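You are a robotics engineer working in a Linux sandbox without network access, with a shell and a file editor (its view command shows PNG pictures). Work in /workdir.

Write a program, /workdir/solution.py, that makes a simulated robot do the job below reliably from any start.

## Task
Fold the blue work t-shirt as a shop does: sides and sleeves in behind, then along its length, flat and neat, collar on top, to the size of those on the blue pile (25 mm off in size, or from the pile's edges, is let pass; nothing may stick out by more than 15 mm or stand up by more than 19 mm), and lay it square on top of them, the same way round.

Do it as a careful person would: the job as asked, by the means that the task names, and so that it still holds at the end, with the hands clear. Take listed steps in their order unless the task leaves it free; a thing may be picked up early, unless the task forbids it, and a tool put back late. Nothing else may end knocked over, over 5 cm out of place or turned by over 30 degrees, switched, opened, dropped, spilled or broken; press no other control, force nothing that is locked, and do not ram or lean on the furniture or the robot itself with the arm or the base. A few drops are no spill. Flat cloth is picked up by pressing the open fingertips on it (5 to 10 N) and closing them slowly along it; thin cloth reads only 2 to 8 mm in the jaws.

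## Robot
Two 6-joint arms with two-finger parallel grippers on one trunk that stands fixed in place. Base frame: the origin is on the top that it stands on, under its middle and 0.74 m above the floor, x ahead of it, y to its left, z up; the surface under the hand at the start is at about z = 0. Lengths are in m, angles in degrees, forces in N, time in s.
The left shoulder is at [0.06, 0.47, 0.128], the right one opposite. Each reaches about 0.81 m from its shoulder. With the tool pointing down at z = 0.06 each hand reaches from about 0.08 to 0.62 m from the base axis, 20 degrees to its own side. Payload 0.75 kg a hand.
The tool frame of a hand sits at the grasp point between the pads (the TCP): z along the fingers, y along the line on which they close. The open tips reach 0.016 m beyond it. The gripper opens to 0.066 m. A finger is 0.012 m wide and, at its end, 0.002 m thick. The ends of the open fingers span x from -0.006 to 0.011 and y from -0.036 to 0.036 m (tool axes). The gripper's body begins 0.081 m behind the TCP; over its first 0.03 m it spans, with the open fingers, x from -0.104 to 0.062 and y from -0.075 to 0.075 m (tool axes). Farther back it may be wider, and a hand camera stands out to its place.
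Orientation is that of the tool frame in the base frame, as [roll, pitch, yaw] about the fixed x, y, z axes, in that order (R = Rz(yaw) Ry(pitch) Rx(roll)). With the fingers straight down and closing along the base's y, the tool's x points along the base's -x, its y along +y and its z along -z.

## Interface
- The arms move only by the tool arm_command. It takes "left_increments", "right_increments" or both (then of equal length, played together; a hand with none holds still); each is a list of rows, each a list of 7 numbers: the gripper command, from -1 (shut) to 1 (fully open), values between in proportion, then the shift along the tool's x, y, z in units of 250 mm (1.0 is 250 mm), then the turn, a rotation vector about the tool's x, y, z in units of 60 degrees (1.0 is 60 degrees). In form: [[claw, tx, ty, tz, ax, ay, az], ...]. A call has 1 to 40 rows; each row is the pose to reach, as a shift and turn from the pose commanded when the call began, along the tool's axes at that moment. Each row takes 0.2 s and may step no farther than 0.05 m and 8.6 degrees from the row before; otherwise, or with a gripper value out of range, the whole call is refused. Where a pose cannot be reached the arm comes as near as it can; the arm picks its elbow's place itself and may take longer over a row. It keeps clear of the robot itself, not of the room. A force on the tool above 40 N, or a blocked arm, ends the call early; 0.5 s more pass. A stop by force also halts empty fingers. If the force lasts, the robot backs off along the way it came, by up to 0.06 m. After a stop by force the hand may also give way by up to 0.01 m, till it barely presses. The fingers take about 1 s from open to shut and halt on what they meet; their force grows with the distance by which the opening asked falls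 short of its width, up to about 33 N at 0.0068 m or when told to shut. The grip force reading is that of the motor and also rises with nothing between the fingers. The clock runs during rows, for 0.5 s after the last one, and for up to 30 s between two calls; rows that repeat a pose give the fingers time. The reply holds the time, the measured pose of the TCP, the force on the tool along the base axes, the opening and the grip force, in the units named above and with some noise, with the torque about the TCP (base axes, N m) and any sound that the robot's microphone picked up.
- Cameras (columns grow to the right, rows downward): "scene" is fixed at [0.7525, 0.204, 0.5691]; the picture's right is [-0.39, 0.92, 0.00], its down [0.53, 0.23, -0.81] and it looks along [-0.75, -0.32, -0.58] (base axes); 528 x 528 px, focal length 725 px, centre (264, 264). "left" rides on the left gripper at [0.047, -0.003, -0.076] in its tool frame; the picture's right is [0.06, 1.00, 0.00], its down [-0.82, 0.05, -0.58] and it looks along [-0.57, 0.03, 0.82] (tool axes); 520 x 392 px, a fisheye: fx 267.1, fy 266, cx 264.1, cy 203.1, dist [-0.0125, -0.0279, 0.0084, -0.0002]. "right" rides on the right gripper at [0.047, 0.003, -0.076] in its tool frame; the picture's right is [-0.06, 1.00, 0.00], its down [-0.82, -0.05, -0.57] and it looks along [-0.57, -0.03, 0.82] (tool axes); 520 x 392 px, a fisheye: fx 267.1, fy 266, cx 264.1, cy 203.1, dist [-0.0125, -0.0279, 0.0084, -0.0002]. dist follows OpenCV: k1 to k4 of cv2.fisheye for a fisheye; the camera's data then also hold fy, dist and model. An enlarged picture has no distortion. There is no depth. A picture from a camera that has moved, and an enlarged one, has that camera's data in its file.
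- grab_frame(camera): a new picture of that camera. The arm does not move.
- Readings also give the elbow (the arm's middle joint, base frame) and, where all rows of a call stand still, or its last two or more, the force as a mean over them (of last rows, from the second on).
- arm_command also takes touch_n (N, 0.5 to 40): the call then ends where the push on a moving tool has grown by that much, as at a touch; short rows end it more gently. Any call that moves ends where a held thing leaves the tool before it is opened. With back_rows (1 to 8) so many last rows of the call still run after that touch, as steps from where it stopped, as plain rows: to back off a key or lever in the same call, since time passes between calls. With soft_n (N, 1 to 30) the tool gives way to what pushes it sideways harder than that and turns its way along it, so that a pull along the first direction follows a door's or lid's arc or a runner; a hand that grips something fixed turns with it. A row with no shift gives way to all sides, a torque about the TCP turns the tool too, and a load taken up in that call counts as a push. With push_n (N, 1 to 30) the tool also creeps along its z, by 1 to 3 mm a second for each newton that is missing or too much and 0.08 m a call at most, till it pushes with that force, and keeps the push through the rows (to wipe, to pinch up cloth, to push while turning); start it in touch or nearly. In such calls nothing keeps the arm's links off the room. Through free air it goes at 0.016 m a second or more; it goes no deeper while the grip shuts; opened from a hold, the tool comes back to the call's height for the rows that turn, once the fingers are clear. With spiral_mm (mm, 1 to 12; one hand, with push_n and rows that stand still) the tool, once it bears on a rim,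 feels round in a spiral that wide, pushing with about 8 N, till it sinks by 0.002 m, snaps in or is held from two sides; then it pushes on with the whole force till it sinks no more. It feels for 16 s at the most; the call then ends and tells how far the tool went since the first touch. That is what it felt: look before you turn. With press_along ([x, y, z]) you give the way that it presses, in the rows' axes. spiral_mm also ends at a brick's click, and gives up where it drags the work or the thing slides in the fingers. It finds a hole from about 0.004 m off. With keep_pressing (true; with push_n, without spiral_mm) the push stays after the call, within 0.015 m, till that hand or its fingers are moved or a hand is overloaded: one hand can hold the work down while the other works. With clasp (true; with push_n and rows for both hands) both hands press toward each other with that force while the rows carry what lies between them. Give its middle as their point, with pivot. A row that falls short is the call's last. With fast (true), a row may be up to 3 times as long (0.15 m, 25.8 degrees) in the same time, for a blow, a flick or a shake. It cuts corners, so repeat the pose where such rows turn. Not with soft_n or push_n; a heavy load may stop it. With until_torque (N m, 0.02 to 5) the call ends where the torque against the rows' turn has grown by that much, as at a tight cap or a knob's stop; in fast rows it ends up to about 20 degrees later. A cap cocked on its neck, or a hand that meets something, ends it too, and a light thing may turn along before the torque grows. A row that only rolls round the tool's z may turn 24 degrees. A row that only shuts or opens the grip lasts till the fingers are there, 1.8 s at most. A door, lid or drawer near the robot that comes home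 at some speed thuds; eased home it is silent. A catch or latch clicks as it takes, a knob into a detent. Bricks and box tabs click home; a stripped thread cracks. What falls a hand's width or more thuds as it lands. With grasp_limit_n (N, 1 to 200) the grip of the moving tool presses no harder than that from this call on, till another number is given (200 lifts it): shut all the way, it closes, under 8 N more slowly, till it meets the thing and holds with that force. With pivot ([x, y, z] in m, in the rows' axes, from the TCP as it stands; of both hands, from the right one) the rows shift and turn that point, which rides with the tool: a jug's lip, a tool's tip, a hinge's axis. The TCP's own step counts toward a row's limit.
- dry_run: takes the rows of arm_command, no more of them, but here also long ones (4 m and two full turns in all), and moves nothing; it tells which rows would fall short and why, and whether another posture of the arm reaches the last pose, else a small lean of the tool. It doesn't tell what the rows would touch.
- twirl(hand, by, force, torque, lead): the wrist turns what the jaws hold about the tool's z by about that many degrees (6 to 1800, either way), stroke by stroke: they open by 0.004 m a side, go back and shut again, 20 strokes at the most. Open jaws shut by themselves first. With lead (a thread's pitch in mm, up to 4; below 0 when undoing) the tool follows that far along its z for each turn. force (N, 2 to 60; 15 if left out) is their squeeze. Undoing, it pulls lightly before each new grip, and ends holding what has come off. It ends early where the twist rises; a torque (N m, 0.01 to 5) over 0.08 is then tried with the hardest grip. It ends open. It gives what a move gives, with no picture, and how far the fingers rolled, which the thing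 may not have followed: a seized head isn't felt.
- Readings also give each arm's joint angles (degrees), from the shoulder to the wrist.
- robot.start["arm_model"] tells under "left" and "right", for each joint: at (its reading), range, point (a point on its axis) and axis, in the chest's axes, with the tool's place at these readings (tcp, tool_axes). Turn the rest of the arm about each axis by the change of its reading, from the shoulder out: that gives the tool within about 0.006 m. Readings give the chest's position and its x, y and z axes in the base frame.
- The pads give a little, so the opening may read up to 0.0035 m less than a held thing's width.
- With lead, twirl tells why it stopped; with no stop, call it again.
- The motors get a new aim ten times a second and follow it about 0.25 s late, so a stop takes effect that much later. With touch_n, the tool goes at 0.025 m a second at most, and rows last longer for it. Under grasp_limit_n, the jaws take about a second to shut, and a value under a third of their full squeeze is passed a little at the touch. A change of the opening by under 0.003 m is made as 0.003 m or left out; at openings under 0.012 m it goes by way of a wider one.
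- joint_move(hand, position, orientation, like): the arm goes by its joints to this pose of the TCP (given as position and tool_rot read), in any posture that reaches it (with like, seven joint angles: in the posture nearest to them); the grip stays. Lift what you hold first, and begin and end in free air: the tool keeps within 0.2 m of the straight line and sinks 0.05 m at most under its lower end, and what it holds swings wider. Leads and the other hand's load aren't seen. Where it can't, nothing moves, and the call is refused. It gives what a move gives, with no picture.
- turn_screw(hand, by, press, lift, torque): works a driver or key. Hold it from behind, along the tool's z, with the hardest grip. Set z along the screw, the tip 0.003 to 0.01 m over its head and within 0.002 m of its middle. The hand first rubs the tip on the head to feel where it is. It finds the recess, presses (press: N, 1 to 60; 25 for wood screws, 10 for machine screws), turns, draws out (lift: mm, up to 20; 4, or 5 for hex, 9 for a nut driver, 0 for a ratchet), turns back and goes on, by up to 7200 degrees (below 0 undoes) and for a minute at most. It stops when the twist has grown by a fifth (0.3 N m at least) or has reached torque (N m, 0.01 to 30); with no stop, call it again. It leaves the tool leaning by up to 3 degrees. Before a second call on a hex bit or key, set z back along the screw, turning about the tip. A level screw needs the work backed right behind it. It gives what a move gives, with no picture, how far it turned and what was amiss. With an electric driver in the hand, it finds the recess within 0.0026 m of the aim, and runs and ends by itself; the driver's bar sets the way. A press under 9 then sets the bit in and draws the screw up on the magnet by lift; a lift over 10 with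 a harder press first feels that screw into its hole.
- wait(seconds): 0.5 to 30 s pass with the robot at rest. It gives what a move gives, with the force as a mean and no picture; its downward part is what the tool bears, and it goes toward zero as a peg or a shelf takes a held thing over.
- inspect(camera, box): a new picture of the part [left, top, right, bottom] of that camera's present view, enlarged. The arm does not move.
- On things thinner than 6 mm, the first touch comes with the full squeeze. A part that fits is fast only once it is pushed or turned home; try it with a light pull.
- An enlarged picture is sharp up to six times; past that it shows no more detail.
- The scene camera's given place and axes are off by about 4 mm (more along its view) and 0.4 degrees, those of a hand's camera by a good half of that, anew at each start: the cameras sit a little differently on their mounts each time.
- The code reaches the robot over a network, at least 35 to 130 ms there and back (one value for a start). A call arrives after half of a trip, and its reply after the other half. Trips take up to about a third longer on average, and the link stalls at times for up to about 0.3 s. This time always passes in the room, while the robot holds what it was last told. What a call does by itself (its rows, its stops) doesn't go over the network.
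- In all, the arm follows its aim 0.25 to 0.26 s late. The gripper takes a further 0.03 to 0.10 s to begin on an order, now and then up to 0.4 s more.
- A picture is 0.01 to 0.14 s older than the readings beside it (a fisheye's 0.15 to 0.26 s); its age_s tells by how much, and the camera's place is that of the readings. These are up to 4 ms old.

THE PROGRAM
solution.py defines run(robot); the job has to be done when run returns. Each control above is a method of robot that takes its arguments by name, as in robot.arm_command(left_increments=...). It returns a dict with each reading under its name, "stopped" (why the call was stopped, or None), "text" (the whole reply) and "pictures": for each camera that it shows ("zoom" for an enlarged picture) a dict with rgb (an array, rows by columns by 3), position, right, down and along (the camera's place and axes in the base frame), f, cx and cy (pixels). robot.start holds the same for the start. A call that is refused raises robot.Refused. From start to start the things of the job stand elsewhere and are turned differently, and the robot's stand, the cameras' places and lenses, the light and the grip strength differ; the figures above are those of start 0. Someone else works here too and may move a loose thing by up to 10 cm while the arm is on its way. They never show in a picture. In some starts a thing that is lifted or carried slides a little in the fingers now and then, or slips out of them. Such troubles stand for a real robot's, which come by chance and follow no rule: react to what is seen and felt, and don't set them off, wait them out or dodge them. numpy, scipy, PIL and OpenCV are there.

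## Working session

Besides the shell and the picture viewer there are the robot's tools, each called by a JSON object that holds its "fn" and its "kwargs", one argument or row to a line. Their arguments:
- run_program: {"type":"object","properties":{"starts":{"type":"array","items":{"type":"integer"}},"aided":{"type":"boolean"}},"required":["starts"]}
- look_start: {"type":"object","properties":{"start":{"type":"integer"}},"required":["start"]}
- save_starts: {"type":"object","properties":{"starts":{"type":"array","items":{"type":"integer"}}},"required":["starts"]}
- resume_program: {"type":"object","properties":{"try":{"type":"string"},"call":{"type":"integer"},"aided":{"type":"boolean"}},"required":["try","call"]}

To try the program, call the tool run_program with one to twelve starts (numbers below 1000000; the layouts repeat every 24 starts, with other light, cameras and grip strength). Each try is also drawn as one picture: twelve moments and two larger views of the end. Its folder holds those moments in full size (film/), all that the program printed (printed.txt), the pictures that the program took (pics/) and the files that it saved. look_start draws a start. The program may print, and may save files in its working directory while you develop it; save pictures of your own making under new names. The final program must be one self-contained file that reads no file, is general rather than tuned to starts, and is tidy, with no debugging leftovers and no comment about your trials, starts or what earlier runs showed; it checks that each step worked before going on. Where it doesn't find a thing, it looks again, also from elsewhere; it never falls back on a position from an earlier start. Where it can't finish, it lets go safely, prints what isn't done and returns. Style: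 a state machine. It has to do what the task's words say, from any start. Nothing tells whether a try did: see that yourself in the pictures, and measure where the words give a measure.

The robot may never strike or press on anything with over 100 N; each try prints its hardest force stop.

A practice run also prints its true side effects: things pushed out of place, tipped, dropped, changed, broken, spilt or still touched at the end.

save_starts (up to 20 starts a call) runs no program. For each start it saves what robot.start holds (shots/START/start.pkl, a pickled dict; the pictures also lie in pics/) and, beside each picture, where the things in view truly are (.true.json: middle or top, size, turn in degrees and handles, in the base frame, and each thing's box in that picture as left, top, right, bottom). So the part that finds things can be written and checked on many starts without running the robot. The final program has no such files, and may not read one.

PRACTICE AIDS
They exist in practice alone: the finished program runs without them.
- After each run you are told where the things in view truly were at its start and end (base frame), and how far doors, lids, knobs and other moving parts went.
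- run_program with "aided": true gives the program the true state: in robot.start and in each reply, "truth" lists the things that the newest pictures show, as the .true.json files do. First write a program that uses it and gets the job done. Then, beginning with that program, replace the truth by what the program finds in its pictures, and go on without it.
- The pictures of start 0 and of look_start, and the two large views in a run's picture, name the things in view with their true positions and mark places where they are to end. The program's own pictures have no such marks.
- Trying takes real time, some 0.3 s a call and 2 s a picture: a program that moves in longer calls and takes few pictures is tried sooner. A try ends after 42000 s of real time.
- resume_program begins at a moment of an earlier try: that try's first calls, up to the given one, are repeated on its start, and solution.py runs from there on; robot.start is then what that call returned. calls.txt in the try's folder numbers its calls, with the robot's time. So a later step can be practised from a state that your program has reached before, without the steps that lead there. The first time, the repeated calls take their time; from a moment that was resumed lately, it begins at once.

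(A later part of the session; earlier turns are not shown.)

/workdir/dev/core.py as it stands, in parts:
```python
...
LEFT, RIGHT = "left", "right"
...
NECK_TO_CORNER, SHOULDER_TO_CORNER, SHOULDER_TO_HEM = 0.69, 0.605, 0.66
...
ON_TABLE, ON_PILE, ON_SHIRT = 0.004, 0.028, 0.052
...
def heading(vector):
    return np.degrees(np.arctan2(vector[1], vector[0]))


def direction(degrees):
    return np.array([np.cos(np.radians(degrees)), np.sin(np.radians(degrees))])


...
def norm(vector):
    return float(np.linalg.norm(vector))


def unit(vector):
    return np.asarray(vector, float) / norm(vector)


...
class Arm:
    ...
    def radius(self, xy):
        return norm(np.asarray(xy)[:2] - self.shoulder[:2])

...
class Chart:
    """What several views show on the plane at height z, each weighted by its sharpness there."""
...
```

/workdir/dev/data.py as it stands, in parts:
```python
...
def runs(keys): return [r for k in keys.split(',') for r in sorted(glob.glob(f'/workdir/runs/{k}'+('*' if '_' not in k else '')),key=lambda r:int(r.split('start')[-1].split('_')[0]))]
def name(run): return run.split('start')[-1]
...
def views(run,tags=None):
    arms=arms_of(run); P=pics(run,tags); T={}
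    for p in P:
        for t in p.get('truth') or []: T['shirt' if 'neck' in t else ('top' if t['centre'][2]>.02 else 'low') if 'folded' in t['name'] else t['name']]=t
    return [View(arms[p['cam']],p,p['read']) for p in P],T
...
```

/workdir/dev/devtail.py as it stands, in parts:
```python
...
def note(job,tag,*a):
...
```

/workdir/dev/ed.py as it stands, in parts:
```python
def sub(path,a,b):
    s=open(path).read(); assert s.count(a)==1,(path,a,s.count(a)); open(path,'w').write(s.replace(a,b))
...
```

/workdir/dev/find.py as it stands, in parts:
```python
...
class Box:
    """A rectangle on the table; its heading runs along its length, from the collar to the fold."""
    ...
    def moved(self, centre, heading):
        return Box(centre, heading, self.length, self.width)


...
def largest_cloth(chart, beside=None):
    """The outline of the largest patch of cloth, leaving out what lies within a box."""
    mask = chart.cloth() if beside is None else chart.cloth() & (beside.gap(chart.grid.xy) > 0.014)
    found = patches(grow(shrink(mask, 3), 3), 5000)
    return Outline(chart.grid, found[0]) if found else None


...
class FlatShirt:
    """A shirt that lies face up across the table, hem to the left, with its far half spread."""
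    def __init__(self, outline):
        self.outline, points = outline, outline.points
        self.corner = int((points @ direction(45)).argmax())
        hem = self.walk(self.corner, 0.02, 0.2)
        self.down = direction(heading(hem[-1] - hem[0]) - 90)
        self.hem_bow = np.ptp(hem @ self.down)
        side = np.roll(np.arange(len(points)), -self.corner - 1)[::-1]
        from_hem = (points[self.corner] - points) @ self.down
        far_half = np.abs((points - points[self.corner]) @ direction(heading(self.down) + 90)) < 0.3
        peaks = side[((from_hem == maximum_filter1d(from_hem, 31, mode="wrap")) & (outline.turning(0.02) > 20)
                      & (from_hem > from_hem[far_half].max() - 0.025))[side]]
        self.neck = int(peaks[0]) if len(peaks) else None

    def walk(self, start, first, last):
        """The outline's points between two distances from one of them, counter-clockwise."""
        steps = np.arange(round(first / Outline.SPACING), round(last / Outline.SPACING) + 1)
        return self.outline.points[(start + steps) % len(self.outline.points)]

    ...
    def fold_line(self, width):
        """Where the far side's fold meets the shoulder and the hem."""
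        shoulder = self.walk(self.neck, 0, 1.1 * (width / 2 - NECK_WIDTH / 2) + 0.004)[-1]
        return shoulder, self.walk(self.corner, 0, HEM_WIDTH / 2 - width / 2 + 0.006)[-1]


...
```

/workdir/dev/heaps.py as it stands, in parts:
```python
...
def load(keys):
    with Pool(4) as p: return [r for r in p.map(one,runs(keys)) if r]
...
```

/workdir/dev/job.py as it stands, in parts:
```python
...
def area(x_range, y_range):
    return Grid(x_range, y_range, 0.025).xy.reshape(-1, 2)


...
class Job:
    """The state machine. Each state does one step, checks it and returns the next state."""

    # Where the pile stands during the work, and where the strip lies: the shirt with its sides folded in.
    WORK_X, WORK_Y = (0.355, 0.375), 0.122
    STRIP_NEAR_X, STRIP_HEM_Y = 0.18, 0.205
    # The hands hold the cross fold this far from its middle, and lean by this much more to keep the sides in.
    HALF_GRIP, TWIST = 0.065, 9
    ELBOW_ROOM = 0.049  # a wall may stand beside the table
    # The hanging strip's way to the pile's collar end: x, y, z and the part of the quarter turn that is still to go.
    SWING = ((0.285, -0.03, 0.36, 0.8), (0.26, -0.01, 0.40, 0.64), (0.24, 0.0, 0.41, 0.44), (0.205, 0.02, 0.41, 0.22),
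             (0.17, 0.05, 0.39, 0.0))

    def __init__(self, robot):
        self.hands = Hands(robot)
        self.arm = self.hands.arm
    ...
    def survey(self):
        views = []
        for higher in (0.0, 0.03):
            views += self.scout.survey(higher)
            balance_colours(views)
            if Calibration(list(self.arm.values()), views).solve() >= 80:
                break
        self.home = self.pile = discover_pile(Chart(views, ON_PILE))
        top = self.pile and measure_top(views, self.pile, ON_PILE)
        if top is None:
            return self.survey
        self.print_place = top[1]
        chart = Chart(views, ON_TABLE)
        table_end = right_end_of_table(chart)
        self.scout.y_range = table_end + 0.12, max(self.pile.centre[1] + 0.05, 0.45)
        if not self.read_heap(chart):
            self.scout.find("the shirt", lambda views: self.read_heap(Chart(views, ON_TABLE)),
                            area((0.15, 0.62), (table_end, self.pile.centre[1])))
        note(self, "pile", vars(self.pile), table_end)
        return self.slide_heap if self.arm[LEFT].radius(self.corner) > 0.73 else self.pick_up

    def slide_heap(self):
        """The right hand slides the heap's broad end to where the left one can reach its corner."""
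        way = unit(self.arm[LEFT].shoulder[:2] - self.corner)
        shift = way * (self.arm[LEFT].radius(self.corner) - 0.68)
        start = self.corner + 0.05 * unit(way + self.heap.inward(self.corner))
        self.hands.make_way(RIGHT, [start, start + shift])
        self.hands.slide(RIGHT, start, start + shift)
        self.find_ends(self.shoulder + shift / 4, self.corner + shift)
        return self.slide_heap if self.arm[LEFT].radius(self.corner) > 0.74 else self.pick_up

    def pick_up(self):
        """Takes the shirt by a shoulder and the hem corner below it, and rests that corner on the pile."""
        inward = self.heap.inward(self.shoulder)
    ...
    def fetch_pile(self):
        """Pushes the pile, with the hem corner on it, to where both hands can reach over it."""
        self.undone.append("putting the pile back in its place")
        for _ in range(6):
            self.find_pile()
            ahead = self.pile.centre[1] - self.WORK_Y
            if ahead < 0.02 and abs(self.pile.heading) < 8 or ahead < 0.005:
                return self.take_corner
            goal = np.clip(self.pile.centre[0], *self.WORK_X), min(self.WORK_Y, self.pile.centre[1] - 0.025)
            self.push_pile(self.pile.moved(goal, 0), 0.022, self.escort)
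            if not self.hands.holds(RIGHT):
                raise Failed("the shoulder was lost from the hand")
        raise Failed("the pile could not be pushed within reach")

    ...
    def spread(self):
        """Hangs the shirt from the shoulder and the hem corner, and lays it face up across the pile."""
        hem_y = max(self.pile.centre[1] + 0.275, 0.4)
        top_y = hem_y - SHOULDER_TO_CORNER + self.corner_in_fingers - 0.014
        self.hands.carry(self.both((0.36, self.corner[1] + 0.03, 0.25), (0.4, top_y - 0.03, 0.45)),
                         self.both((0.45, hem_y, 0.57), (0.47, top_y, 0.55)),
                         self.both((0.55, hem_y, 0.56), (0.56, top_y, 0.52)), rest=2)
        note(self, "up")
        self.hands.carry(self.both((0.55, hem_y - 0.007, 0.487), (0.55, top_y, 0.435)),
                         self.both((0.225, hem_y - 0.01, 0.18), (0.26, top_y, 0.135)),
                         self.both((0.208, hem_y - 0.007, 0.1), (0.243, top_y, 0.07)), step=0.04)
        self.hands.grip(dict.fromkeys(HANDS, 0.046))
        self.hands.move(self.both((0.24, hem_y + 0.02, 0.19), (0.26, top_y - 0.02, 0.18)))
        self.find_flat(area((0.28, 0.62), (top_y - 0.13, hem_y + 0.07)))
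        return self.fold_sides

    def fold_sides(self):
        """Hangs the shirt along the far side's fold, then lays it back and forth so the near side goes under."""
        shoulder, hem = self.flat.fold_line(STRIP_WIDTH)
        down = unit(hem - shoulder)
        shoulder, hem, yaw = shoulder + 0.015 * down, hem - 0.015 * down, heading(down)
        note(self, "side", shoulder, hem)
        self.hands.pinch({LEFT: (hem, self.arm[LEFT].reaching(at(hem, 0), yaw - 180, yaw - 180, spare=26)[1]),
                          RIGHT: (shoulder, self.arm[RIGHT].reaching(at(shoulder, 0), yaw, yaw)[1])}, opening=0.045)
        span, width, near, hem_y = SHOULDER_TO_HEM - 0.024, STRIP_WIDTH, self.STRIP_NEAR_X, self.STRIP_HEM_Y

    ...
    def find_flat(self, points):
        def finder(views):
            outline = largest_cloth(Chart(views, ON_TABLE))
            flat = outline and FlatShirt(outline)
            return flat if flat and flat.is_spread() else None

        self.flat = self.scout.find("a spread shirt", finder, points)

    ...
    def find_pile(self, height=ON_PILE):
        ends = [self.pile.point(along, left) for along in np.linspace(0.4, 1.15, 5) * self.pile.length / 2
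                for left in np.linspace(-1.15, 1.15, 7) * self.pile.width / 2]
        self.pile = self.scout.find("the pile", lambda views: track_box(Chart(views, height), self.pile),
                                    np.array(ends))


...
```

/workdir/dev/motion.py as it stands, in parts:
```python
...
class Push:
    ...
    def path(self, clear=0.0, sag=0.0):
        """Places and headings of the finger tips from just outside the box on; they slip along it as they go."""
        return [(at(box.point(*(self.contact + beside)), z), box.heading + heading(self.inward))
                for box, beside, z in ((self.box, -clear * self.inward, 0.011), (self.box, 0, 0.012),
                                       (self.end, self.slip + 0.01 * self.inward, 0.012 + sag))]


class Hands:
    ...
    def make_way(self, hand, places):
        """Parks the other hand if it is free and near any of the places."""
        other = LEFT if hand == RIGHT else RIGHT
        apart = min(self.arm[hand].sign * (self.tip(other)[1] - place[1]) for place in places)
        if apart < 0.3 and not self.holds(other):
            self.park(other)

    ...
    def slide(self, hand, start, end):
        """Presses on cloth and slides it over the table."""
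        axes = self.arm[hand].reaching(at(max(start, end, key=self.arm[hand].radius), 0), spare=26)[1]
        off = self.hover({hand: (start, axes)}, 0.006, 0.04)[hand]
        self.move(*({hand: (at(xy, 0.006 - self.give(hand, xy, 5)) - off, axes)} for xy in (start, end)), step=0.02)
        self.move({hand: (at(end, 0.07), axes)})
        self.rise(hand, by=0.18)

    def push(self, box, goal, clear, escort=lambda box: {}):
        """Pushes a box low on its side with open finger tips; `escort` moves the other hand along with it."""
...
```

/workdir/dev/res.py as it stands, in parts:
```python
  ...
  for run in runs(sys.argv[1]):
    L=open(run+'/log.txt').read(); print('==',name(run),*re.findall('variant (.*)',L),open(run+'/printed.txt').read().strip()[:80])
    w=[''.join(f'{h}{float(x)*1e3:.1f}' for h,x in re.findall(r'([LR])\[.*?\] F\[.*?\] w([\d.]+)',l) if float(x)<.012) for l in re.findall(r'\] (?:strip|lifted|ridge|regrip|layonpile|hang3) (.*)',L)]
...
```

```bash
cd /workdir && cat dev/build.py dev/devtail.py dev/fz.py dev/un.py
```

```text
"""python dev/build.py [dev] -> solution.py"""
import re,sys
dev=len(sys.argv)>1
parts=[open(f'/workdir/dev/{n}.py').read() for n in('core','find','motion','job')]
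s=parts[0]+''.join('\n\n'+re.sub(r'^from \w+ import \*\n+','',p) for p in parts[1:])
if dev: s+='\n\n'+open('/workdir/dev/devtail.py').read()
else: s=re.sub(r'^ *note\(self.*\n','',s,flags=re.M)
open('/workdir/solution.py','w').write(s); print(len(s.split('\n')),'lines')
import sys; sys.path.insert(0,'/workdir/dev')
from rec import *
def zoom(r,p,size):
    c=r.start['pictures']['scene']; d=np.subtract(p,c['position']); k=c['f']/(d@c['along']); u,v=c['cx']+k*(d@c['right']),c['cy']+k*(d@c['down']); s=min(k*size,263)
    u,v=np.clip([u,v],s,527-s)
    try: r.inspect(camera='scene',box=[int(u-s),int(v-s),int(u+s),int(v+s)])
    except Exception as e: log('zoom',e)
_flat=Job.find_flat
def find_flat(job,points):
    r=job.hands.robot
    if 'shirt' not in r.truth: return _flat(job,points)
    o=largest_cloth(Chart(job.scout.scan(points,.29),ON_TABLE)); job.flat=f=FlatShirt(o); r.scene(); N=r.truth['shirt']['neck']; P=o.points
    k=np.flatnonzero((P[:,0]>N[0]+.02)&(P[:,0]<N[0]+.095)); best=int(k[P[k,1].argmin()])
    log('   neck found',f.neck is not None and P[f.neck],'truth',P[best],f.is_spread())
    if not f.is_spread(): _flat(job,points)
Job.find_flat=find_flat
def note(job,tag,*a):
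    hands=getattr(job,'hands',job); r=hands.robot; real='fake' not in os.getcwd()
    if tag=='hover':
        if real:
            old=r.tag; r.tag='hover'
            for h in HANDS:
                if hands.tip(h)[2]<.1: hands.look(h)
            r.tag=old
        return
    r.tag=tag.replace('_','')
    if tag in('regrip','hang3','mid') and real:
        for h in HANDS: hands.look(h)
        zoom(r,(.32,-.09,.05) if tag in('lifted','regrip') else (.36,.13,.05) if tag!='hang3' else (.15,.13,.2),.17 if tag in('lifted','regrip') else .26)
    if tag in('laid','patted') and real: zoom(r,(.36,.13,.06),.25)
    if tag in('ridge','regrip'): return
    log('##',tag,*[{k:np.round(v,3).tolist() for k,v in x.items()} if isinstance(x,dict) else np.round(x,3) for x in a])
    if tag in('up','rested','hang2','turn','hang3','down','laid','patted','smoothed','end','fold_sides','take_fold','spread','spot','pick_up','push') and real:
        r.scene()
        if tag in('push','laid','end','spread','take_fold','patted','smoothed'): log('   slabs',*[(r.truth[k]['centre'],r.truth[k]['yaw']) for k in('top','low') if k in r.truth])
    if tag in('patted','smoothed') and real:
        r.tag='sweep' if tag=='patted' else 'after'; c=job.pile.centre
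        for h,spots in((RIGHT,((-.1,-.09),(.03,-.1),(.15,-.09),(.13,0))),(LEFT,((-.1,.09),(.03,.1),(.15,.09),(0,0)))):
            hands.make_way(h,[c])
            for d in spots:
                hands.move({h:job.arm[h].reaching(at(c+d,.23),0,spare=8)},rest=1,openings={h:OPEN}); hands.look(h)
        r.tag='checking'; hands.move(job.pair(c,.18,90,.25))
    pickle.dump(({k:v for k,v in vars(job).items() if k in('shoulder','corner','heap','flat') and type(v).__name__=='ndarray'},{k:vars(v) for k,v in vars(job).items() if type(v).__name__=='Box'},job.hands.aim,job.hands.claw,{h:(a.offsets,a.mount) for h,a in job.arm.items()},job.scout.y_range),open(f's{r.n:03d}_{tag}.pk','wb'))
def run(robot):
    robot=Rec(robot); job=Job(robot); robot.hands=job.hands; exec(open('/workdir/dev/variants.py').read(),dict(globals(),job=job,n=START())); job.run()
"""python dev/fz.py runs tags cols w x0 x1 y0 y1 z : fused hand-camera orthos"""
import sys; sys.path.insert(0,'/workdir/dev')
from data import *
a=sys.argv[1:]; r=[float(x) for x in a[4:]]; w=int(a[3]); res=(r[3]-r[2])/w; ims=[];L=[]
for run in runs(a[0]):
    for tag in a[1].split(','):
        V,T=views(run,tag)
        if V: ims.append(cam.grid(np.clip(fuse(V,Grid(r[:2],r[2:4],res),r[4])*1.25,0,255).astype(np.uint8),r[:2],r[2:4],res,list(T.values()))); L.append(name(run)+' '+tag)
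sheet(ims,'/workdir/viz/s.png',int(a[2]),w,L)
"""python dev/un.py 039 : turn an unaided run's pictures into p*.pkl (tags g0,g1,.. by looking group) with calibration"""
import sys,json; sys.path.insert(0,'/workdir/dev')
from data import *
from multiprocessing import Pool
def mount(h):
    c=ST['pictures'][h]; A=Rotation.from_euler('xyz',ST[h+'_tool_rot'],degrees=True).as_matrix()
    return A.T@np.subtract(c['position'],ST[h+'_position']),A.T@np.array([c['right'],c['down'],c['along']]).T
def convert(run):
    if os.path.exists(run+'/cal.pk'): return
    arms={h:Arm(h,ST) for h in HANDS}; P=[]; g=0; last=None
    for f in sorted(glob.glob(run+'/pics/*t.json')):
        k,h=os.path.basename(f)[:-5].split('_'); k=int(k)
        if k==0: continue
        p=json.load(open(f)); p['rgb']=cv2.imread(f[:-4]+'png')[...,::-1].copy(); t,R=mount(h)
        A=np.array([p['right'],p['down'],p['along']]).T@R.T; q=arms[h].inverse(np.array(p['position'])-A@t,A)
        if last and k-last>3: g+=1
        last=k; p.update(cam=h,n=k,g=g,truth=None,read={h+'_joint angles':np.insert(q,2,0),h+'_gripper_width':.066}); P.append(p)
    V=[View(arms[p['cam']],p,p['read']) for p in P[:20]]; balance_colours(V); n=Calibration(list(arms.values()),V).solve()
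    for i,p in enumerate(P): pickle.dump(p,open(f"{run}/p{i:03d}_{'survey' if i<20 else 'g%d'%p['g']}_{p['cam']}.pkl",'wb'))
    pickle.dump({h:(a.offsets,a.mount) for h,a in arms.items()},open(run+'/cal.pk','wb'))
    print(name(run),n,arms[LEFT].offsets.round(1),[(g,[p['n'] for p in P if p['g']==g][0],sum(p['g']==g for p in P)) for g in range(1,g+1)],flush=True)
if __name__=='__main__':
    cv2.setNumThreads(1)
    for r in runs(sys.argv[1]): convert(r)
    for r in runs(sys.argv[1]):
        G={}
        for f in sorted(glob.glob(r+'/p*_g*.pkl')): G.setdefault(int(f.split('_g')[-1].split('_')[0]),[]).append(f)
        both=[g for g in sorted(G) if len({f.split('_')[-1] for f in G[g]})==2 and any(len({f.split('_')[-1] for f in G[k]})==1 and 'left' in G[k][0] for k in G if k<g)]
        for g,tag in zip(both,('up','turn','check')):
            for f in G[g]: os.rename(f,f.replace(f'_g{g}_',f'_{tag}_'))
```

```bash
cd /workdir && ls runs/039_start702 | head -30; ls runs | tail -30; python dev/fz.py 039 up 4 480 .12 .66 -.42 .5 .005
```

```text
cal.pk
calls.txt
cast.pk
film
film.png
p000_survey_left.pkl
p001_survey_right.pkl
p002_survey_left.pkl
p003_survey_right.pkl
p004_survey_left.pkl
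p005_survey_right.pkl
p006_survey_left.pkl
p007_survey_right.pkl
p008_survey_left.pkl
p009_survey_right.pkl
p010_survey_left.pkl
p011_survey_right.pkl
p012_survey_left.pkl
p013_survey_right.pkl
p014_survey_left.pkl
p015_survey_right.pkl
p016_survey_left.pkl
p017_survey_right.pkl
p018_survey_left.pkl
p019_survey_right.pkl
p020_g1_left.pkl
p021_g2_left.pkl
p022_g2_left.pkl
p023_g2_left.pkl
p024_g2_left.pkl
037_start682
037_start683
037_start684
037_start685
037_start686
037_start687
038_start688
038_start689
038_start690
038_start691
038_start692
038_start693
038_start694
038_start695
038_start696
038_start697
038_start698
038_start699
039_start700
039_start701
039_start702
039_start703
039_start704
039_start705
039_start706
039_start707
039_start708
039_start709
039_start710
039_start711
```

View /workdir/viz/s.png

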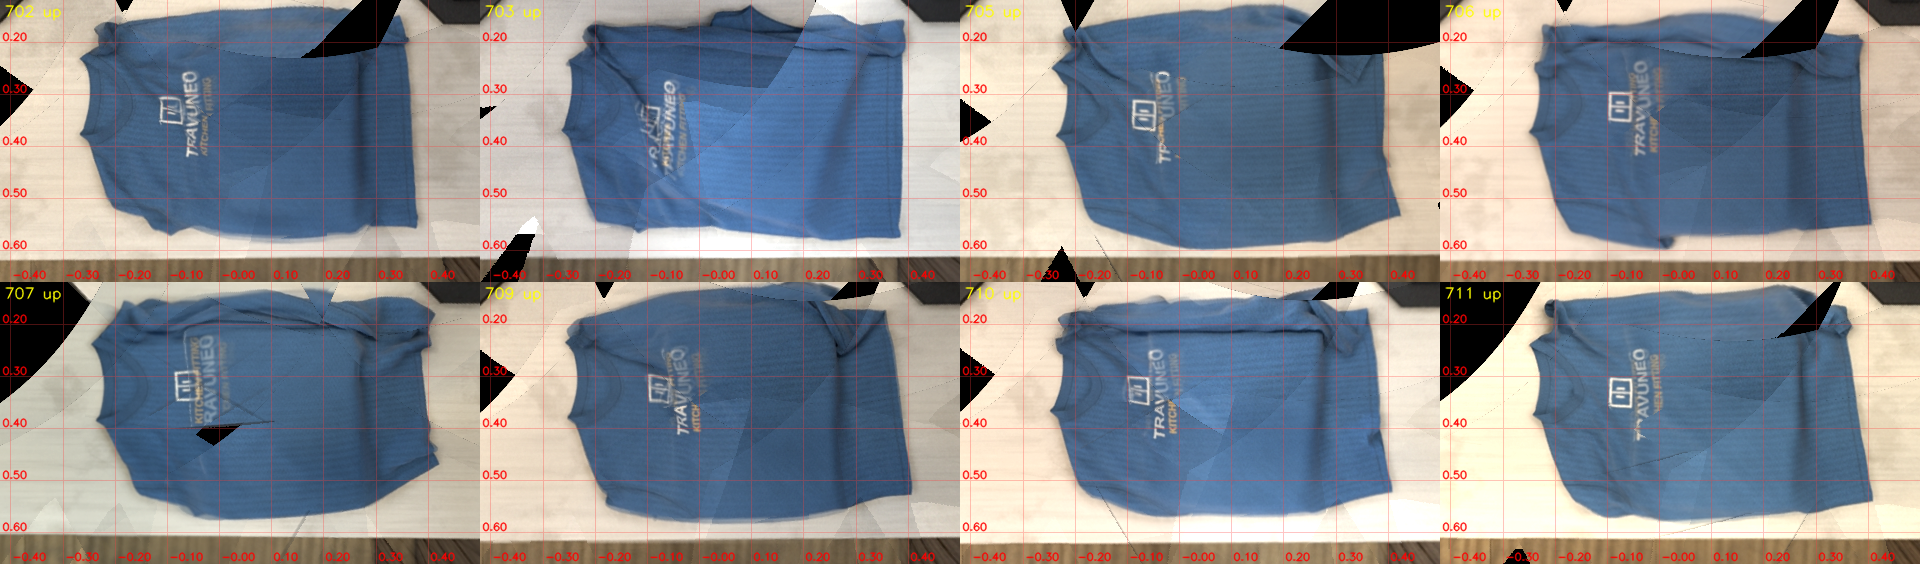

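```bash
cd /workdir && cat dev/data.py && cat > dev/hemdef.py <<'E'
import sys; sys.path.insert(0,'/workdir/dev')
from data import *
for run in runs(sys.argv[1]):
    V,T=views(run,'up')
    if not V: continue
    o=largest_cloth(Chart(V,ON_TABLE)); f=FlatShirt(o); P=o.points; c=P[f.corner]
    if f.neck is None: print(name(run),'no neck'); continue
    out=direction(heading(f.down)-90); back=(c-P)@f.down; k=(back>.02)&(back<.33)
    s,h=f.fold_line(.266); d2=unit(h-s); out2=direction(heading(d2)-90)
    side=f.walk(f.corner,-.1,-.02)
    print(name(run),'corner',c.round(3),'down %.0f'%heading(f.down),'fold %.0f'%heading(d2),'side %.0f'%heading(side[-1]-side[0]),'deficit %.0f'%(((P[k]-c)@out).max()*1e3),'%.0f'%(((P[k]-c)@out2).max()*1e3),'bow %.0f'%(f.hem_bow*1e3),'nc %.3f'%(norm(P[f.neck]-c)/NECK_TO_CORNER),'span %.3f'%norm(h-s))
E
python dev/hemdef.py 036,037,038,039
```

```text
import sys,glob,pickle,time,os; sys.path.insert(0,'/workdir/dev')
from find import *
import cam
from sheet import sheet
np.set_printoptions(precision=3,suppress=True,linewidth=200)
ST=pickle.load(open('/workdir/shots/218/start.pkl','rb'))
def runs(keys): return [r for k in keys.split(',') for r in sorted(glob.glob(f'/workdir/runs/{k}'+('*' if '_' not in k else '')),key=lambda r:int(r.split('start')[-1].split('_')[0]))]
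def name(run): return run.split('start')[-1]
def pics(run,tags=None,cams=HANDS):
    fs=[f for f in sorted(glob.glob(run+'/p*.pkl')) if f[:-4].split('_')[-1] in cams and (tags is None or os.path.basename(f).split('_')[1] in tags.split(','))]
    return [pickle.load(open(f,'rb')) for f in fs]
def arms_of(run):
    arms={h:Arm(h,ST) for h in HANDS}
    cal=pickle.load(open(run+'/cal.pk','rb')) if os.path.exists(run+'/cal.pk') else pickle.load(open(sorted(glob.glob(run+'/p*.pkl'))[-1],'rb'))['cal']
    for h,(o,m) in cal.items(): arms[h].offsets,arms[h].mount=o,m
    f=run+'/cast.pk'
    if not os.path.exists(f):
        balance_colours([View(arms[p['cam']],p,p['read']) for p in pics(run,'survey')]); pickle.dump({h:a.cast for h,a in arms.items()},open(f,'wb'))
    for h,c in pickle.load(open(f,'rb')).items(): arms[h].cast=c
    return arms
def views(run,tags=None):
    arms=arms_of(run); P=pics(run,tags); T={}
    for p in P:
        for t in p.get('truth') or []: T['shirt' if 'neck' in t else ('top' if t['centre'][2]>.02 else 'low') if 'folded' in t['name'] else t['name']]=t
    return [View(arms[p['cam']],p,p['read']) for p in P],T
def fuse(V,G,z):
    s=0;w=1e-9
    for v in V:
        a,m=v.from_above(G,z); p=v.pose()[0]; d=np.sqrt(((G.xy-p[:2])**2).sum(-1)+(p[2]-z)**2); k=(m*((p[2]-z)/d**3)**2)[...,None]
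        s=s+a*k; w=w+k
    return (s/w).astype(np.uint8)
664 corner [0.575 0.383] down 98 fold 86 side 94 deficit 2 26 bow 4 nc 0.952 span 0.599
665 corner [0.562 0.389] down 94 fold 86 side 90 deficit 5 34 bow 3 nc 0.966 span 0.604
666 corner [0.556 0.398] down 95 fold 88 side 91 deficit 2 24 bow 2 nc 0.967 span 0.613
667 corner [0.537 0.399] down 99 fold 88 side 102 deficit 10 44 bow 4 nc 0.955 span 0.585
668 corner [0.564 0.392] down 97 fold 87 side 93 deficit 3 31 bow 2 nc 0.973 span 0.614
669 corner [0.582 0.38 ] down 94 fold 85 side 90 deficit 3 21 bow 4 nc 0.972 span 0.620
670 corner [0.575 0.381] down 93 fold 85 side 91 deficit 3 22 bow 4 nc 0.969 span 0.612
671 corner [0.572 0.372] down 93 fold 84 side 86 deficit 4 24 bow 10 nc 0.969 span 0.616
673 corner [0.567 0.384] down 92 fold 87 side 86 deficit 7 30 bow 3 nc 0.961 span 0.612
674 corner [0.569 0.387] down 93 fold 87 side 95 deficit 6 18 bow 2 nc 0.969 span 0.609
675 corner [0.552 0.404] down 96 fold 89 side 94 deficit -1 22 bow 2 nc 0.974 span 0.619
676 corner [0.562 0.396] down 95 fold 88 side 89 deficit 2 17 bow 2 nc 0.968 span 0.611
677 corner [0.553 0.399] down 93 fold 88 side 94 deficit 6 34 bow 5 nc 0.963 span 0.616
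678 corner [0.517 0.401] down 100 fold 92 side 111 deficit 29 60 bow 13 nc 0.948 span 0.580
679 corner [0.541 0.393] down 96 fold 87 side 96 deficit 2 31 bow 3 nc 0.971 span 0.609
680 corner [0.577 0.373] down 93 fold 86 side 93 deficit 6 42 bow 3 nc 0.952 span 0.605
681 corner [0.55  0.403] down 96 fold 88 side 101 deficit 12 49 bow 6 nc 0.965 span 0.602
682 corner [0.561 0.39 ] down 94 fold 87 side 94 deficit 5 38 bow 2 nc 0.968 span 0.611
683 corner [0.526 0.413] down 100 fold 91 side 103 deficit 9 36 bow 9 nc 0.970 span 0.602
684 corner [0.567 0.4  ] down 90 fold 86 side 94 deficit 27 46 bow 5 nc 0.957 span 0.604
685 corner [0.547 0.394] down 94 fold 88 side 98 deficit 8 35 bow 3 nc 0.958 span 0.603
686 corner [0.518 0.427] down 100 fold 93 side 104 deficit 11 26 bow 4 nc 0.978 span 0.619
687 corner [0.554 0.396] down 97 fold 88 side 93 deficit 2 27 bow 3 nc 0.967 span 0.607
688 corner [0.533 0.396] down 103 fold 89 side 105 deficit 6 58 bow 5 nc 0.966 span 0.602
689 corner [0.513 0.412] down 98 fold 91 side 97 deficit 13 46 bow 3 nc 0.951 span 0.598
690 corner [0.561 0.388] down 93 fold 87 side 85 deficit 4 31 bow 3 nc 0.955 span 0.605
691 corner [0.482 0.419] down 102 fold 96 side 113 deficit 30 51 bow 11 nc 0.954 span 0.595
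692 corner [0.559 0.38 ] down 93 fold 87 side 83 deficit 14 41 bow 2 nc 0.960 span 0.610
693 corner [0.553 0.407] down 96 fold 89 side 102 deficit 13 43 bow 4 nc 0.968 span 0.609
694 corner [0.561 0.397] down 96 fold 87 side 94 deficit 2 20 bow 2 nc 0.973 span 0.610
695 corner [0.506 0.404] down 99 fold 92 side 102 deficit 7 36 bow 4 nc 0.952 span 0.603
696 corner [0.507 0.414] down 99 fold 93 side 111 deficit 28 53 bow 24 nc 0.967 span 0.599
697 corner [0.532 0.403] down 95 fold 91 side 94 deficit 22 45 bow 2 nc 0.941 span 0.598
698 corner [0.559 0.389] down 95 fold 87 side 95 deficit 6 24 bow 4 nc 0.975 span 0.613
699 corner [0.574 0.382] down 91 fold 86 side 87 deficit 4 30 bow 2 nc 0.963 span 0.614
702 corner [0.55  0.375] down 94 fold 88 side 87 deficit 11 32 bow 2 nc 0.959 span 0.608
703 corner [0.571 0.382] down 88 fold 86 side 91 deficit 13 17 bow 3 nc 0.975 span 0.622
705 corner [0.529 0.418] down 99 fold 90 side 110 deficit 31 64 bow 14 nc 0.965 span 0.598
706 corner [0.545 0.402] down 96 fold 88 side 94 deficit 3 31 bow 3 nc 0.968 span 0.611
707 corner [0.469 0.412] down 98 fold 96 side 120 deficit 61 70 bow 8 nc 0.940 span 0.597
709 corner [0.52  0.404] down 98 fold 91 side 101 deficit 18 55 bow 4 nc 0.966 span 0.612
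710 corner [0.517 0.404] down 98 fold 90 side 105 deficit 20 44 bow 7 nc 0.963 span 0.604
711 corner [0.534 0.404] down 99 fold 89 side 102 deficit 6 44 bow 3 nc 0.960 span 0.601
```

```bash
cd /workdir && cat > dev/wid.py <<'E'
"""python dev/wid.py runs : size of the top shirt from the check views (no truth needed)"""
import sys; sys.path.insert(0,'/workdir/dev')
from data import *
for run in runs(sys.argv[1]):
    V,T=views(run,'check,checkfold')
    if not V: continue
    o=largest_cloth(Chart(V,.05)); (c,wh,a)=cv2.minAreaRect(o.cells.astype(np.float32)*1000)
    print(name(run),np.round(sorted(wh)),open(run+'/printed.txt').read().strip().replace('\n',' ')[:150])
E
python dev/wid.py 038,039; cat runs/039_start702/*.txt | tail -5; ls runs/039_start702 | grep -v pkl; ls runs/039_start702/film
```

```text
688 [297. 359.] The shirt goes 7 mm beyond the pile; its print lies -8 mm along and 15 mm aside from the one beneath. Done.
689 [307. 385.] The shirt goes 25 mm beyond the pile; its print lies 28 mm along and -3 mm aside from the one beneath. Not done: getting the shirt square on the pile
690 [306. 372.] The shirt goes 10 mm beyond the pile; its print lies -4 mm along and 3 mm aside from the one beneath. Done.
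691 [308. 364.] The shirt goes 17 mm beyond the pile; its print lies -16 mm along and 1 mm aside from the one beneath. Done.
692 [294. 363.] The shirt goes 4 mm beyond the pile; its print lies -15 mm along and 5 mm aside from the one beneath. Done.
693 [300. 369.] The shirt goes 5 mm beyond the pile; its print lies -10 mm along and 10 mm aside from the one beneath. Done.
694 [300. 360.] The shirt goes 8 mm beyond the pile; its print lies -0 mm along and -1 mm aside from the one beneath. Done.
696 [321. 373.] The shirt goes 19 mm beyond the pile; its print lies 4 mm along and 2 mm aside from the one beneath. Done.
697 [346. 451.] The shirt goes 66 mm beyond the pile; its print lies -142 mm along and -56 mm aside from the one beneath. Not done: getting the shirt square on the pi
698 [306. 358.] The shirt goes 13 mm beyond the pile; its print lies -3 mm along and 5 mm aside from the one beneath. Done.
699 [299. 359.] The shirt goes 8 mm beyond the pile; its print lies -14 mm along and -2 mm aside from the one beneath. Done.
702 [288. 356.] The shirt goes 10 mm beyond the pile; its print lies 3 mm along and 4 mm aside from the one beneath. Done.
703 [305. 364.] The shirt goes 23 mm beyond the pile; its print lies -4 mm along and -6 mm aside from the one beneath. Done.
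705 [303. 365.] The shirt goes 8 mm beyond the pile; its print lies -10 mm along and 1 mm aside from the one beneath. Done.
706 [300. 360.] The shirt goes 13 mm beyond the pile; its print lies -4 mm along and -1 mm aside from the one beneath. Done.
707 [313. 370.] The shirt goes 21 mm beyond the pile; its print lies 39 mm along and -20 mm aside from the one beneath. Not done: getting the shirt square on the pile
709 [303. 358.] The shirt goes 7 mm beyond the pile; its print lies 1 mm along and -1 mm aside from the one beneath. Done.
710 [298. 352.] The shirt goes 10 mm beyond the pile; its print lies -0 mm along and -0 mm aside from the one beneath. Done.
711 [292. 354.] The shirt goes 14 mm beyond the pile; its print lies 2 mm along and 8 mm aside from the one beneath. Done.
136 243.6 s arm_command
137 243.7 s grab_frame
138 245.7 s arm_command
The shirt goes 10 mm beyond the pile; its print lies 3 mm along and 4 mm aside from the one beneath.
Done.
cal.pk
calls.txt
cast.pk
film
film.png
pics
printed.txt
solution.py
00_0s.png
01_19s.png
02_50s.png
03_70s.png
04_80s.png
05_98s.png
06_112s.png
07_137s.png
08_154s.png
09_185s.png
10_213s.png
11_246s.png
```

```bash
cd /workdir && python dev/fz.py 039 check 4 480 .1 .6 -.11 .36 .05
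```

```text
(no output)
```

View /workdir/viz/s.png

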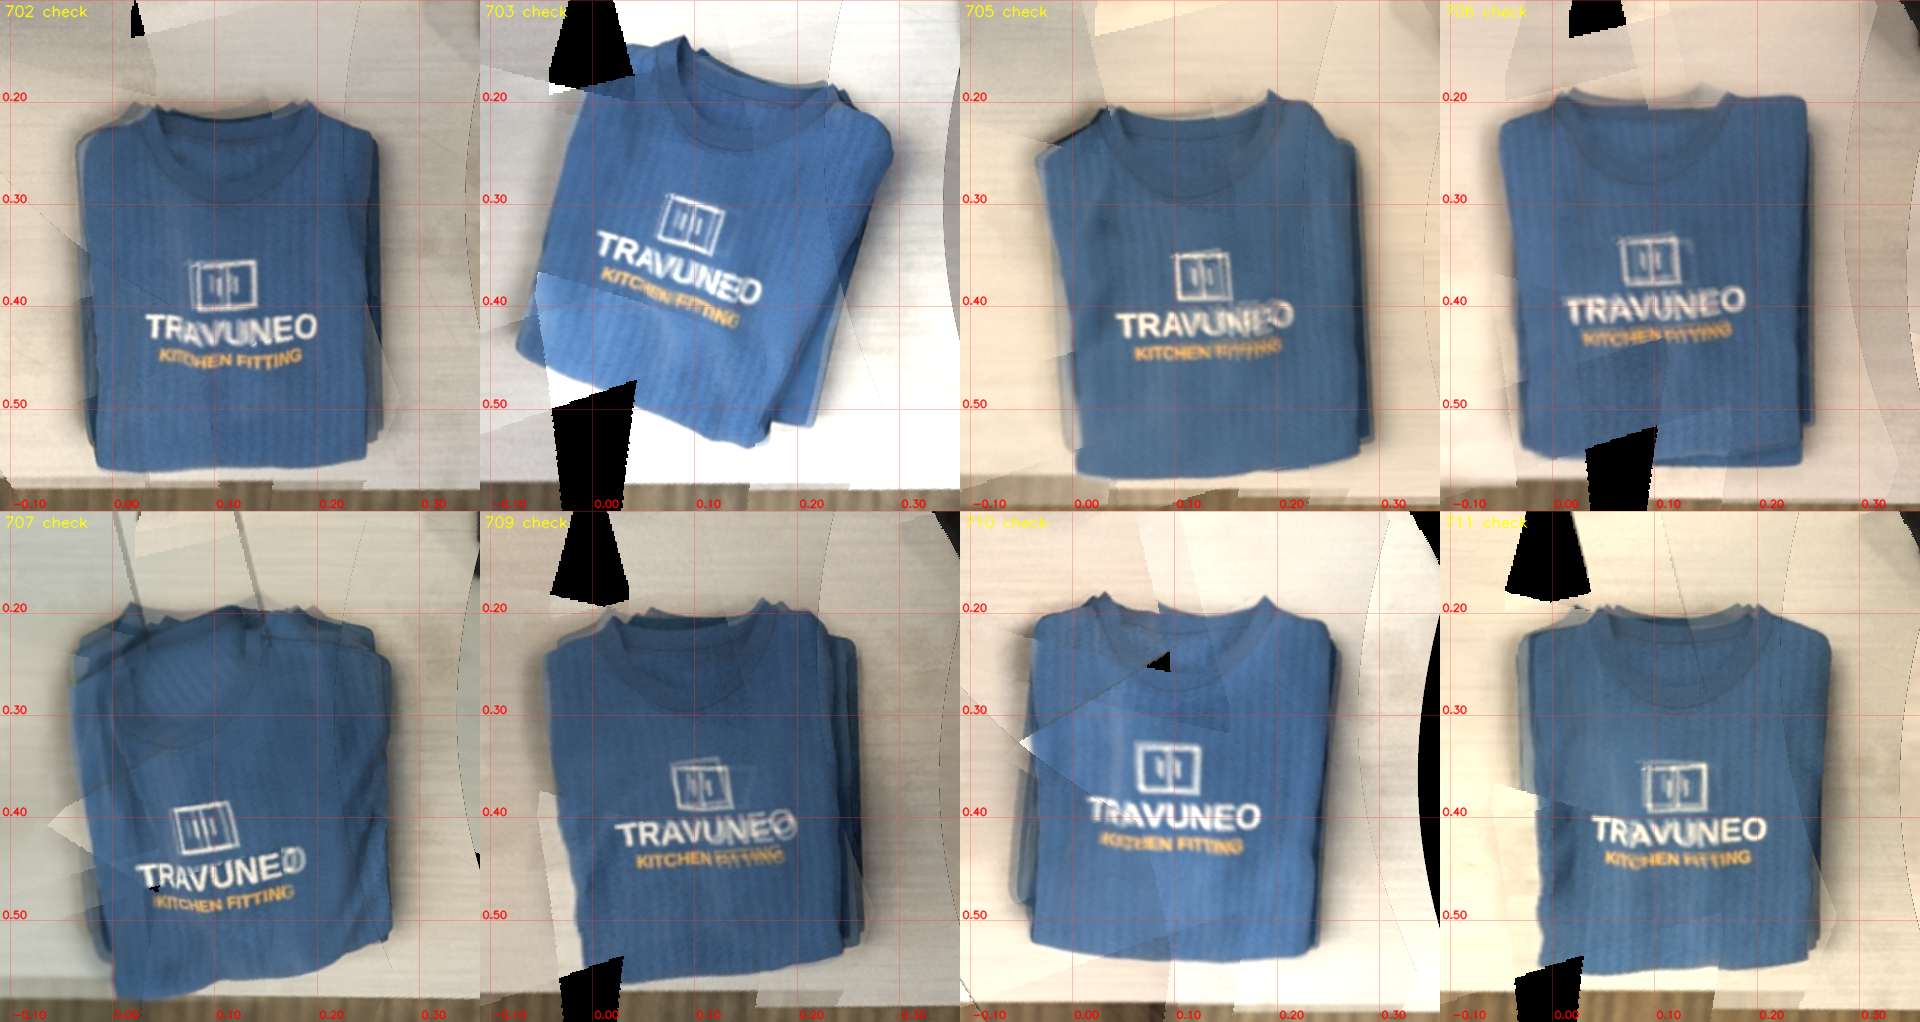

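```bash
cd /workdir && cat dev/fake2.py && python - <<'E'
import json,glob
seen={}
for f in glob.glob('shots/*/*scene*.true.json')+glob.glob('shots/*/pics/*.true.json')+glob.glob('shots/*/*.true.json'):
    n=int(f.split('/')[1]); T=json.load(open(f)); T=T if isinstance(T,list) else T.get('things',T)
    for t in T:
        if 'folded' in t['name'] and t['centre'][2]>.02: seen[n%24]=(t['centre'][:2],round(t['yaw']-90))
for k in sorted(seen): print(k,seen[k])
E
```

```text
"""kinematic dry run with synthetic charts: python dev/fake2.py layouts"""
import sys,os,pickle,importlib.util,cv2,collections; sys.path.insert(0,'/workdir/dev')
import numpy as np
from fake import Fake
from kin import *
W=pickle.load(open('/workdir/dev/worlds.pk','rb'))
def go(n):
    d=f'/tmp/fake_start{n}'; os.system(f'rm -rf {d}; mkdir {d}'); os.chdir(d)
    sp=importlib.util.spec_from_file_location('sol','/workdir/solution.py'); m=importlib.util.module_from_spec(sp); sp.loader.exec_module(m)
    w={'pile':m.Box(**W[n][0]),'shirt':W[n][1],'tag':''}; end=W[n][2]; Real=m.Chart; rng=np.random.default_rng(n+int(os.environ.get('SEED',0)))
    class Chart(Real):
        def __init__(s,views,z,grid=Real.GRID):
            s.grid=G=grid; M=np.zeros(G.xy.shape[:2],np.uint8); B=w['pile']; L,H=B.length/2,B.width/2
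            pile=np.array([B.point(*p) for p in((L,H),(L,-H),(-L+.03,-H),(-L,-.075),(-L+.015,0),(-L,.075),(-L+.03,H))])
            for P in(pile,w['shirt']):
                if P is not None: cv2.fillPoly(M,[np.rint((np.array(P)-G.origin)/G.cell)[:,::-1].astype(np.int32)],1)
            s.share=M*1.; s.seen=M<9; s.dark=G.xy[...,1]<end
    m.Chart=Chart; m.Calibration.solve=lambda s:999; m.Hands.look=lambda s,h:w.__setitem__('looks',w.get('looks',0)+1)
    m.balance_colours=lambda v:0; m.corner_on_pile=lambda v,p,e:e; m.measure_top=lambda *a:(0,np.zeros(2))
    note=m.note; times=[]
    def hook(job,tag,*a):
        if tag=='hover': return
        w['tag']=tag; y=w['pile'].centre[1]; times.append(f"{tag}:{f.r['time_s']:.0f}")
        if tag=='slide_heap': w['shirt']=w['shirt']+(lambda s:s)(m.unit(job.arm['left'].shoulder[:2]-job.corner)*(job.arm['left'].radius(job.corner)-.68))*np.clip((w['shirt'][:,1:]-job.shoulder[1])/.2,.25,1)
        if tag=='rested': w['shirt']=None
        if tag=='up': w['shirt']=np.array([(.57,0),(.55,-.56),(.36,-.65),(.29,-.625),(.18,-.62),(.17,0)])+[.01,y+.27]
        if tag=='plan': w['pile']=w['pile'].moved(a[0]+rng.normal(0,.008,2),a[1]+rng.normal(0,3))
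        if tag=='hang2': w['shirt']=np.array([(.45,.01),(.45,-.625),(.40,-.66),(.33,-.645),(.26,-.66),(.195,-.625),(.195,.01)])+[0,np.clip(y+.07,.185,.225)]
        if tag=='hang3': w['shirt']=None
        note(job,tag,*a)
    m.note=hook
    f=Fake(218); out=[]; import builtins,fake
    fake.print=lambda *a:out.append(w['tag']+' '+' '.join(map(str,a)))
    cmd=f.arm_command; arm=m.Arm('left',f.start)
    def command(**k):
        f.track=[]; r=dict(cmd(**k),text='')
        E=[arm.shoulder+(m.rot_z(-q[0])@m.rot_y(q[1]+arm.CRANK))[:,2]*arm.UPPER for h,q,_,_ in f.track if h=='left' and q is not None]
        e=max(E,key=lambda e:e[1]) if E else np.zeros(3)
        if e[1]>end+1.44-.095: out.append(f"{w['tag']} elbow {e.round(3)} wall {end+1.44:.2f}")
        if os.environ.get('TR') and w['tag'] in os.environ['TR'].split(','):
            for h,q,p,A in f.track: print(w['tag'],h,(p+m.tip_offset(A)).round(3),A[:,2].round(2),None if q is None else q.round())
        return r
    f.arm_command=command
    m.run(f); print('==',n,'time',f.r['time_s'],'calls',f.n,'looks',w['looks'],'pushes',open('log.txt').read().count('## plan'))
    if os.environ.get('T'): print(*times)
    for o in out[:int(os.environ.get('N',6))]: print('   ',o)
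for n in sys.argv[1:]: go(int(n))
0 ([0.388, 0.42], -1)
2 ([0.347, 0.247], 12)
3 ([0.358, 0.295], 13)
4 ([0.386, 0.565], 6)
6 ([0.371, 0.451], 8)
7 ([0.292, 0.234], -9)
9 ([0.375, 0.541], 2)
10 ([0.379, 0.45], 1)
11 ([0.368, 0.313], -19)
13 ([0.363, 0.326], -10)
14 ([0.319, 0.23], -5)
15 ([0.364, 0.386], 0)
16 ([0.363, 0.501], 10)
17 ([0.363, 0.292], -5)
18 ([0.386, 0.4], -3)
19 ([0.362, 0.41], -11)
20 ([0.36, 0.464], -1)
23 ([0.329, 0.21], -9)
```

```bash
cd /workdir && cat dev/ed.py && python - <<'E'
import sys; sys.path.insert(0,'dev')
from ed import *
sub(F,"""        far_half = np.abs((points - points[self.corner]) @ direction(heading(self.down) + 90)) < 0.3
""","""        outward = (points - points[self.corner]) @ self.outward
        self.pleat = outward[(from_hem > 0.02) & (from_hem < 0.33)].max()  # it draws the corner in from the side
""")
sub(F,"from_hem[far_half].max()","from_hem[outward > -0.3].max()")
sub(F,"""        self.down = direction(heading(hem[-1] - hem[0]) - 90)
""","""        self.outward = unit(hem[0] - hem[-1])
        self.down = direction(heading(self.outward) + 90)
""")
sub(J,"""        self.find_flat(area((0.28, 0.62), (top_y - 0.13, hem_y + 0.07)))
        return self.fold_sides
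""","""        self.find_flat(area((0.28, 0.62), (top_y - 0.13, hem_y + 0.07)))
        return self.pull_hem if self.flat.pleat > 0.02 else self.fold_sides

    def pull_hem(self):
        \"\"\"Slides the far hem corner outward to draw a pleat out of the hem.\"\"\"
        points = self.flat.outline.points
        start = points[self.flat.corner] - 0.018 * self.flat.outward - 0.032 * self.flat.down
        self.hands.make_way(LEFT, [start])
        self.hands.slide(LEFT, start, start + self.flat.pleat * (self.flat.outward + 0.1 * self.flat.down))
        self.find_flat(area((0.28, 0.62), (points[:, 1].min() - 0.06, points[:, 1].max() + 0.06)))
        return self.pull_hem if self.flat.pleat > 0.028 and not self.retries else self.fold_sides
""")
sub(J,"""        note(self, "pile", vars(self.pile), table_end)
        return self.slide_heap if self.arm[LEFT].radius(self.corner) > 0.73 else self.pick_up
""","""        note(self, "pile", vars(self.pile), table_end)
        self.undone.append("putting the pile back in its place")
        return self.advance_pile

    def advance_pile(self):
        \"\"\"Pushes a pile that stands close to the robot ahead, from its collar end.\"\"\"
        if self.pile.centre[0] < self.WORK_X[0] - 0.016 and self.retries < 2:
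            endways = Box(self.pile.centre, self.pile.heading - 90, self.pile.width, self.pile.length)
            end = self.hands.push(endways, endways.moved((self.WORK_X[0], self.pile.centre[1]), -90), 0.025)
            self.pile = self.pile.moved(end.centre, end.heading + 90)
            note(self, "plan", self.pile.centre, self.pile.heading)
            self.find_pile()
            return self.advance_pile
        return self.slide_heap if self.arm[LEFT].radius(self.corner) > 0.73 else self.pick_up
""")
sub(J,"""        self.undone.append("putting the pile back in its place")
        for _ in range(6):""","""        for _ in range(6):""")
E
python dev/build.py dev && TR=advance_pile python dev/fake2.py 7 2>&1 | awk 'NR%3==0 || /==/' | head -50;  python dev/fake2.py 7 14 23 2 11; grep -h "## p" /tmp/fake_start7/log.txt | cut -c1-150
```

```text
def sub(path,a,b):
    s=open(path).read(); assert s.count(a)==1,(path,a,s.count(a)); open(path,'w').write(s.replace(a,b))
def between(path,a,b,new):
    s=open(path).read(); assert s.count(a)==1,(path,a,s.count(a)); i=s.index(a); j=s.index(b,i) if b else len(s); open(path,'w').write(s[:i]+new+s[j:])
C='/workdir/dev/core.py'; F='/workdir/dev/find.py'; M='/workdir/dev/motion.py'; J='/workdir/dev/job.py'
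1475 lines
advance_pile left [0.38  0.354 0.221] [ 0.06  0.05 -1.  ] [ 22.  -5.  95.  -4.  89. 100.]
advance_pile left [0.298 0.307 0.203] [ 0.16  0.07 -0.98] [ 40. -17. 110.  -9.  83.  95.]
advance_pile left [0.217 0.262 0.185] [ 0.25  0.05 -0.97] [ 64. -22. 118. -14.  80.  97.]
advance_pile left [0.136 0.218 0.167] [ 0.32  0.   -0.95] [ 87. -19. 120. -19.  79.  99.]
advance_pile left [0.082 0.188 0.12 ] [ 0.36 -0.05 -0.93] [100. -12. 123. -22.  71. 101.]
advance_pile left [0.082 0.188 0.026] [ 0.36 -0.05 -0.93] [101.  -1. 133. -27.  52. 110.]
advance_pile left [0.107 0.185 0.012] [ 0.36 -0.05 -0.93] [ 95.   1. 134. -29.  48. 108.]
advance_pile left [0.152 0.176 0.015] [ 0.36 -0.03 -0.93] [ 86.   2. 131. -29.  47. 102.]
advance_pile left [0.182 0.171 0.018] [ 0.36 -0.01 -0.93] [ 81.   4. 128. -29.  47.  99.]
advance_pile left [0.155 0.171 0.093] [ 0.35 -0.01 -0.94] [ 85.  -6. 122. -23.  63.  94.]
The shirt goes 0 mm beyond the pile; its print lies 0 mm along and 0 mm aside from the one beneath.
== 7 time 183.0 calls 79 looks 43 pushes 3
The shirt goes 0 mm beyond the pile; its print lies 0 mm along and 0 mm aside from the one beneath.
Done.
== 7 time 183.0 calls 79 looks 43 pushes 3
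The shirt goes 0 mm beyond the pile; its print lies 0 mm along and 0 mm aside from the one beneath.
Done.
== 14 time 192.8 calls 86 looks 47 pushes 3
The shirt goes 0 mm beyond the pile; its print lies 0 mm along and 0 mm aside from the one beneath.
Done.
== 23 time 197.8 calls 86 looks 48 pushes 3
The shirt goes 0 mm beyond the pile; its print lies 0 mm along and 0 mm aside from the one beneath.
Done.
== 2 time 183.4 calls 83 looks 47 pushes 2
The shirt goes 0 mm beyond the pile; its print lies 0 mm along and 0 mm aside from the one beneath.
Done.
== 11 time 176.2 calls 76 looks 42 pushes 2
## pile {'centre': [0.298, 0.236], 'heading': -7.761, 'length': 0.347, 'width': 0.278} -0.818
## plan [0.355 0.236] -1.21
## pick_up
## push [0.354 0.239] -2.065 [0.355 0.122] 0
## plan [0.355 0.122] 0.614
## patted
## push [0.348 0.114] -0.809 [0.298 0.236] 8.0
## plan [0.298 0.236] 7.962
```

```bash
cd /workdir && sed -i 's/self.pile.centre\[1\]), -90), 0.025)/self.pile.centre[1]), -90), 0.035)/; s/HALF_GRIP, TWIST = 0.065, 9/HALF_GRIP, TWIST = 0.066, 9/' dev/job.py && for r in runs/03[5678]_*; do n=${r##*start}; echo -n "$((n%24)):"; grep -h "## pile" $r/log.txt | sed -E "s/.*'length': ([0-9.]+), 'width': ([0-9.]+).*/\1x\2/" | tr '\n' ' '; done; echo; python dev/build.py; python -m pyflakes solution.py; awk 'length>120' solution.py; grep -n "note(" solution.py
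```

```text
4:0.359x0.287 5:0.357x0.288 6:0.345x0.276 7:0.344x0.276 8:0.345x0.277 9:0.353x0.28 10:0.354x0.281 11:0.348x0.277 12:0.353x0.28 13:0.344x0.275 14:0.346x0.275 15:0.348x0.278 16:0.349x0.279 17:0.347x0.276 18:0.349x0.277 19:0.35x0.279 20:0.354x0.279 21:0.361x0.287 22:0.352x0.28 23:0.35x0.278 0:0.354x0.277 1:0.353x0.277 2:0.347x0.272 3:0.349x0.274 4:0.356x0.284 5:0.358x0.288 6:0.345x0.275 7:0.345x0.275 8:0.349x0.278 9:0.354x0.28 10:0.35x0.278 11:0.347x0.276 12:0.356x0.283 13:0.346x0.275 14:0.347x0.275 15:0.346x0.279 16:0.353x0.28 17:0.348x0.277 18:0.347x0.275 19:0.35x0.279 20:0.353x0.278 21:0.358x0.284 22:0.357x0.285 23:0.347x0.276 0:0.35x0.276 1:0.355x0.276 2:0.35x0.275 3:0.347x0.277 
1405 lines
python3.13: No module named pyflakes
```

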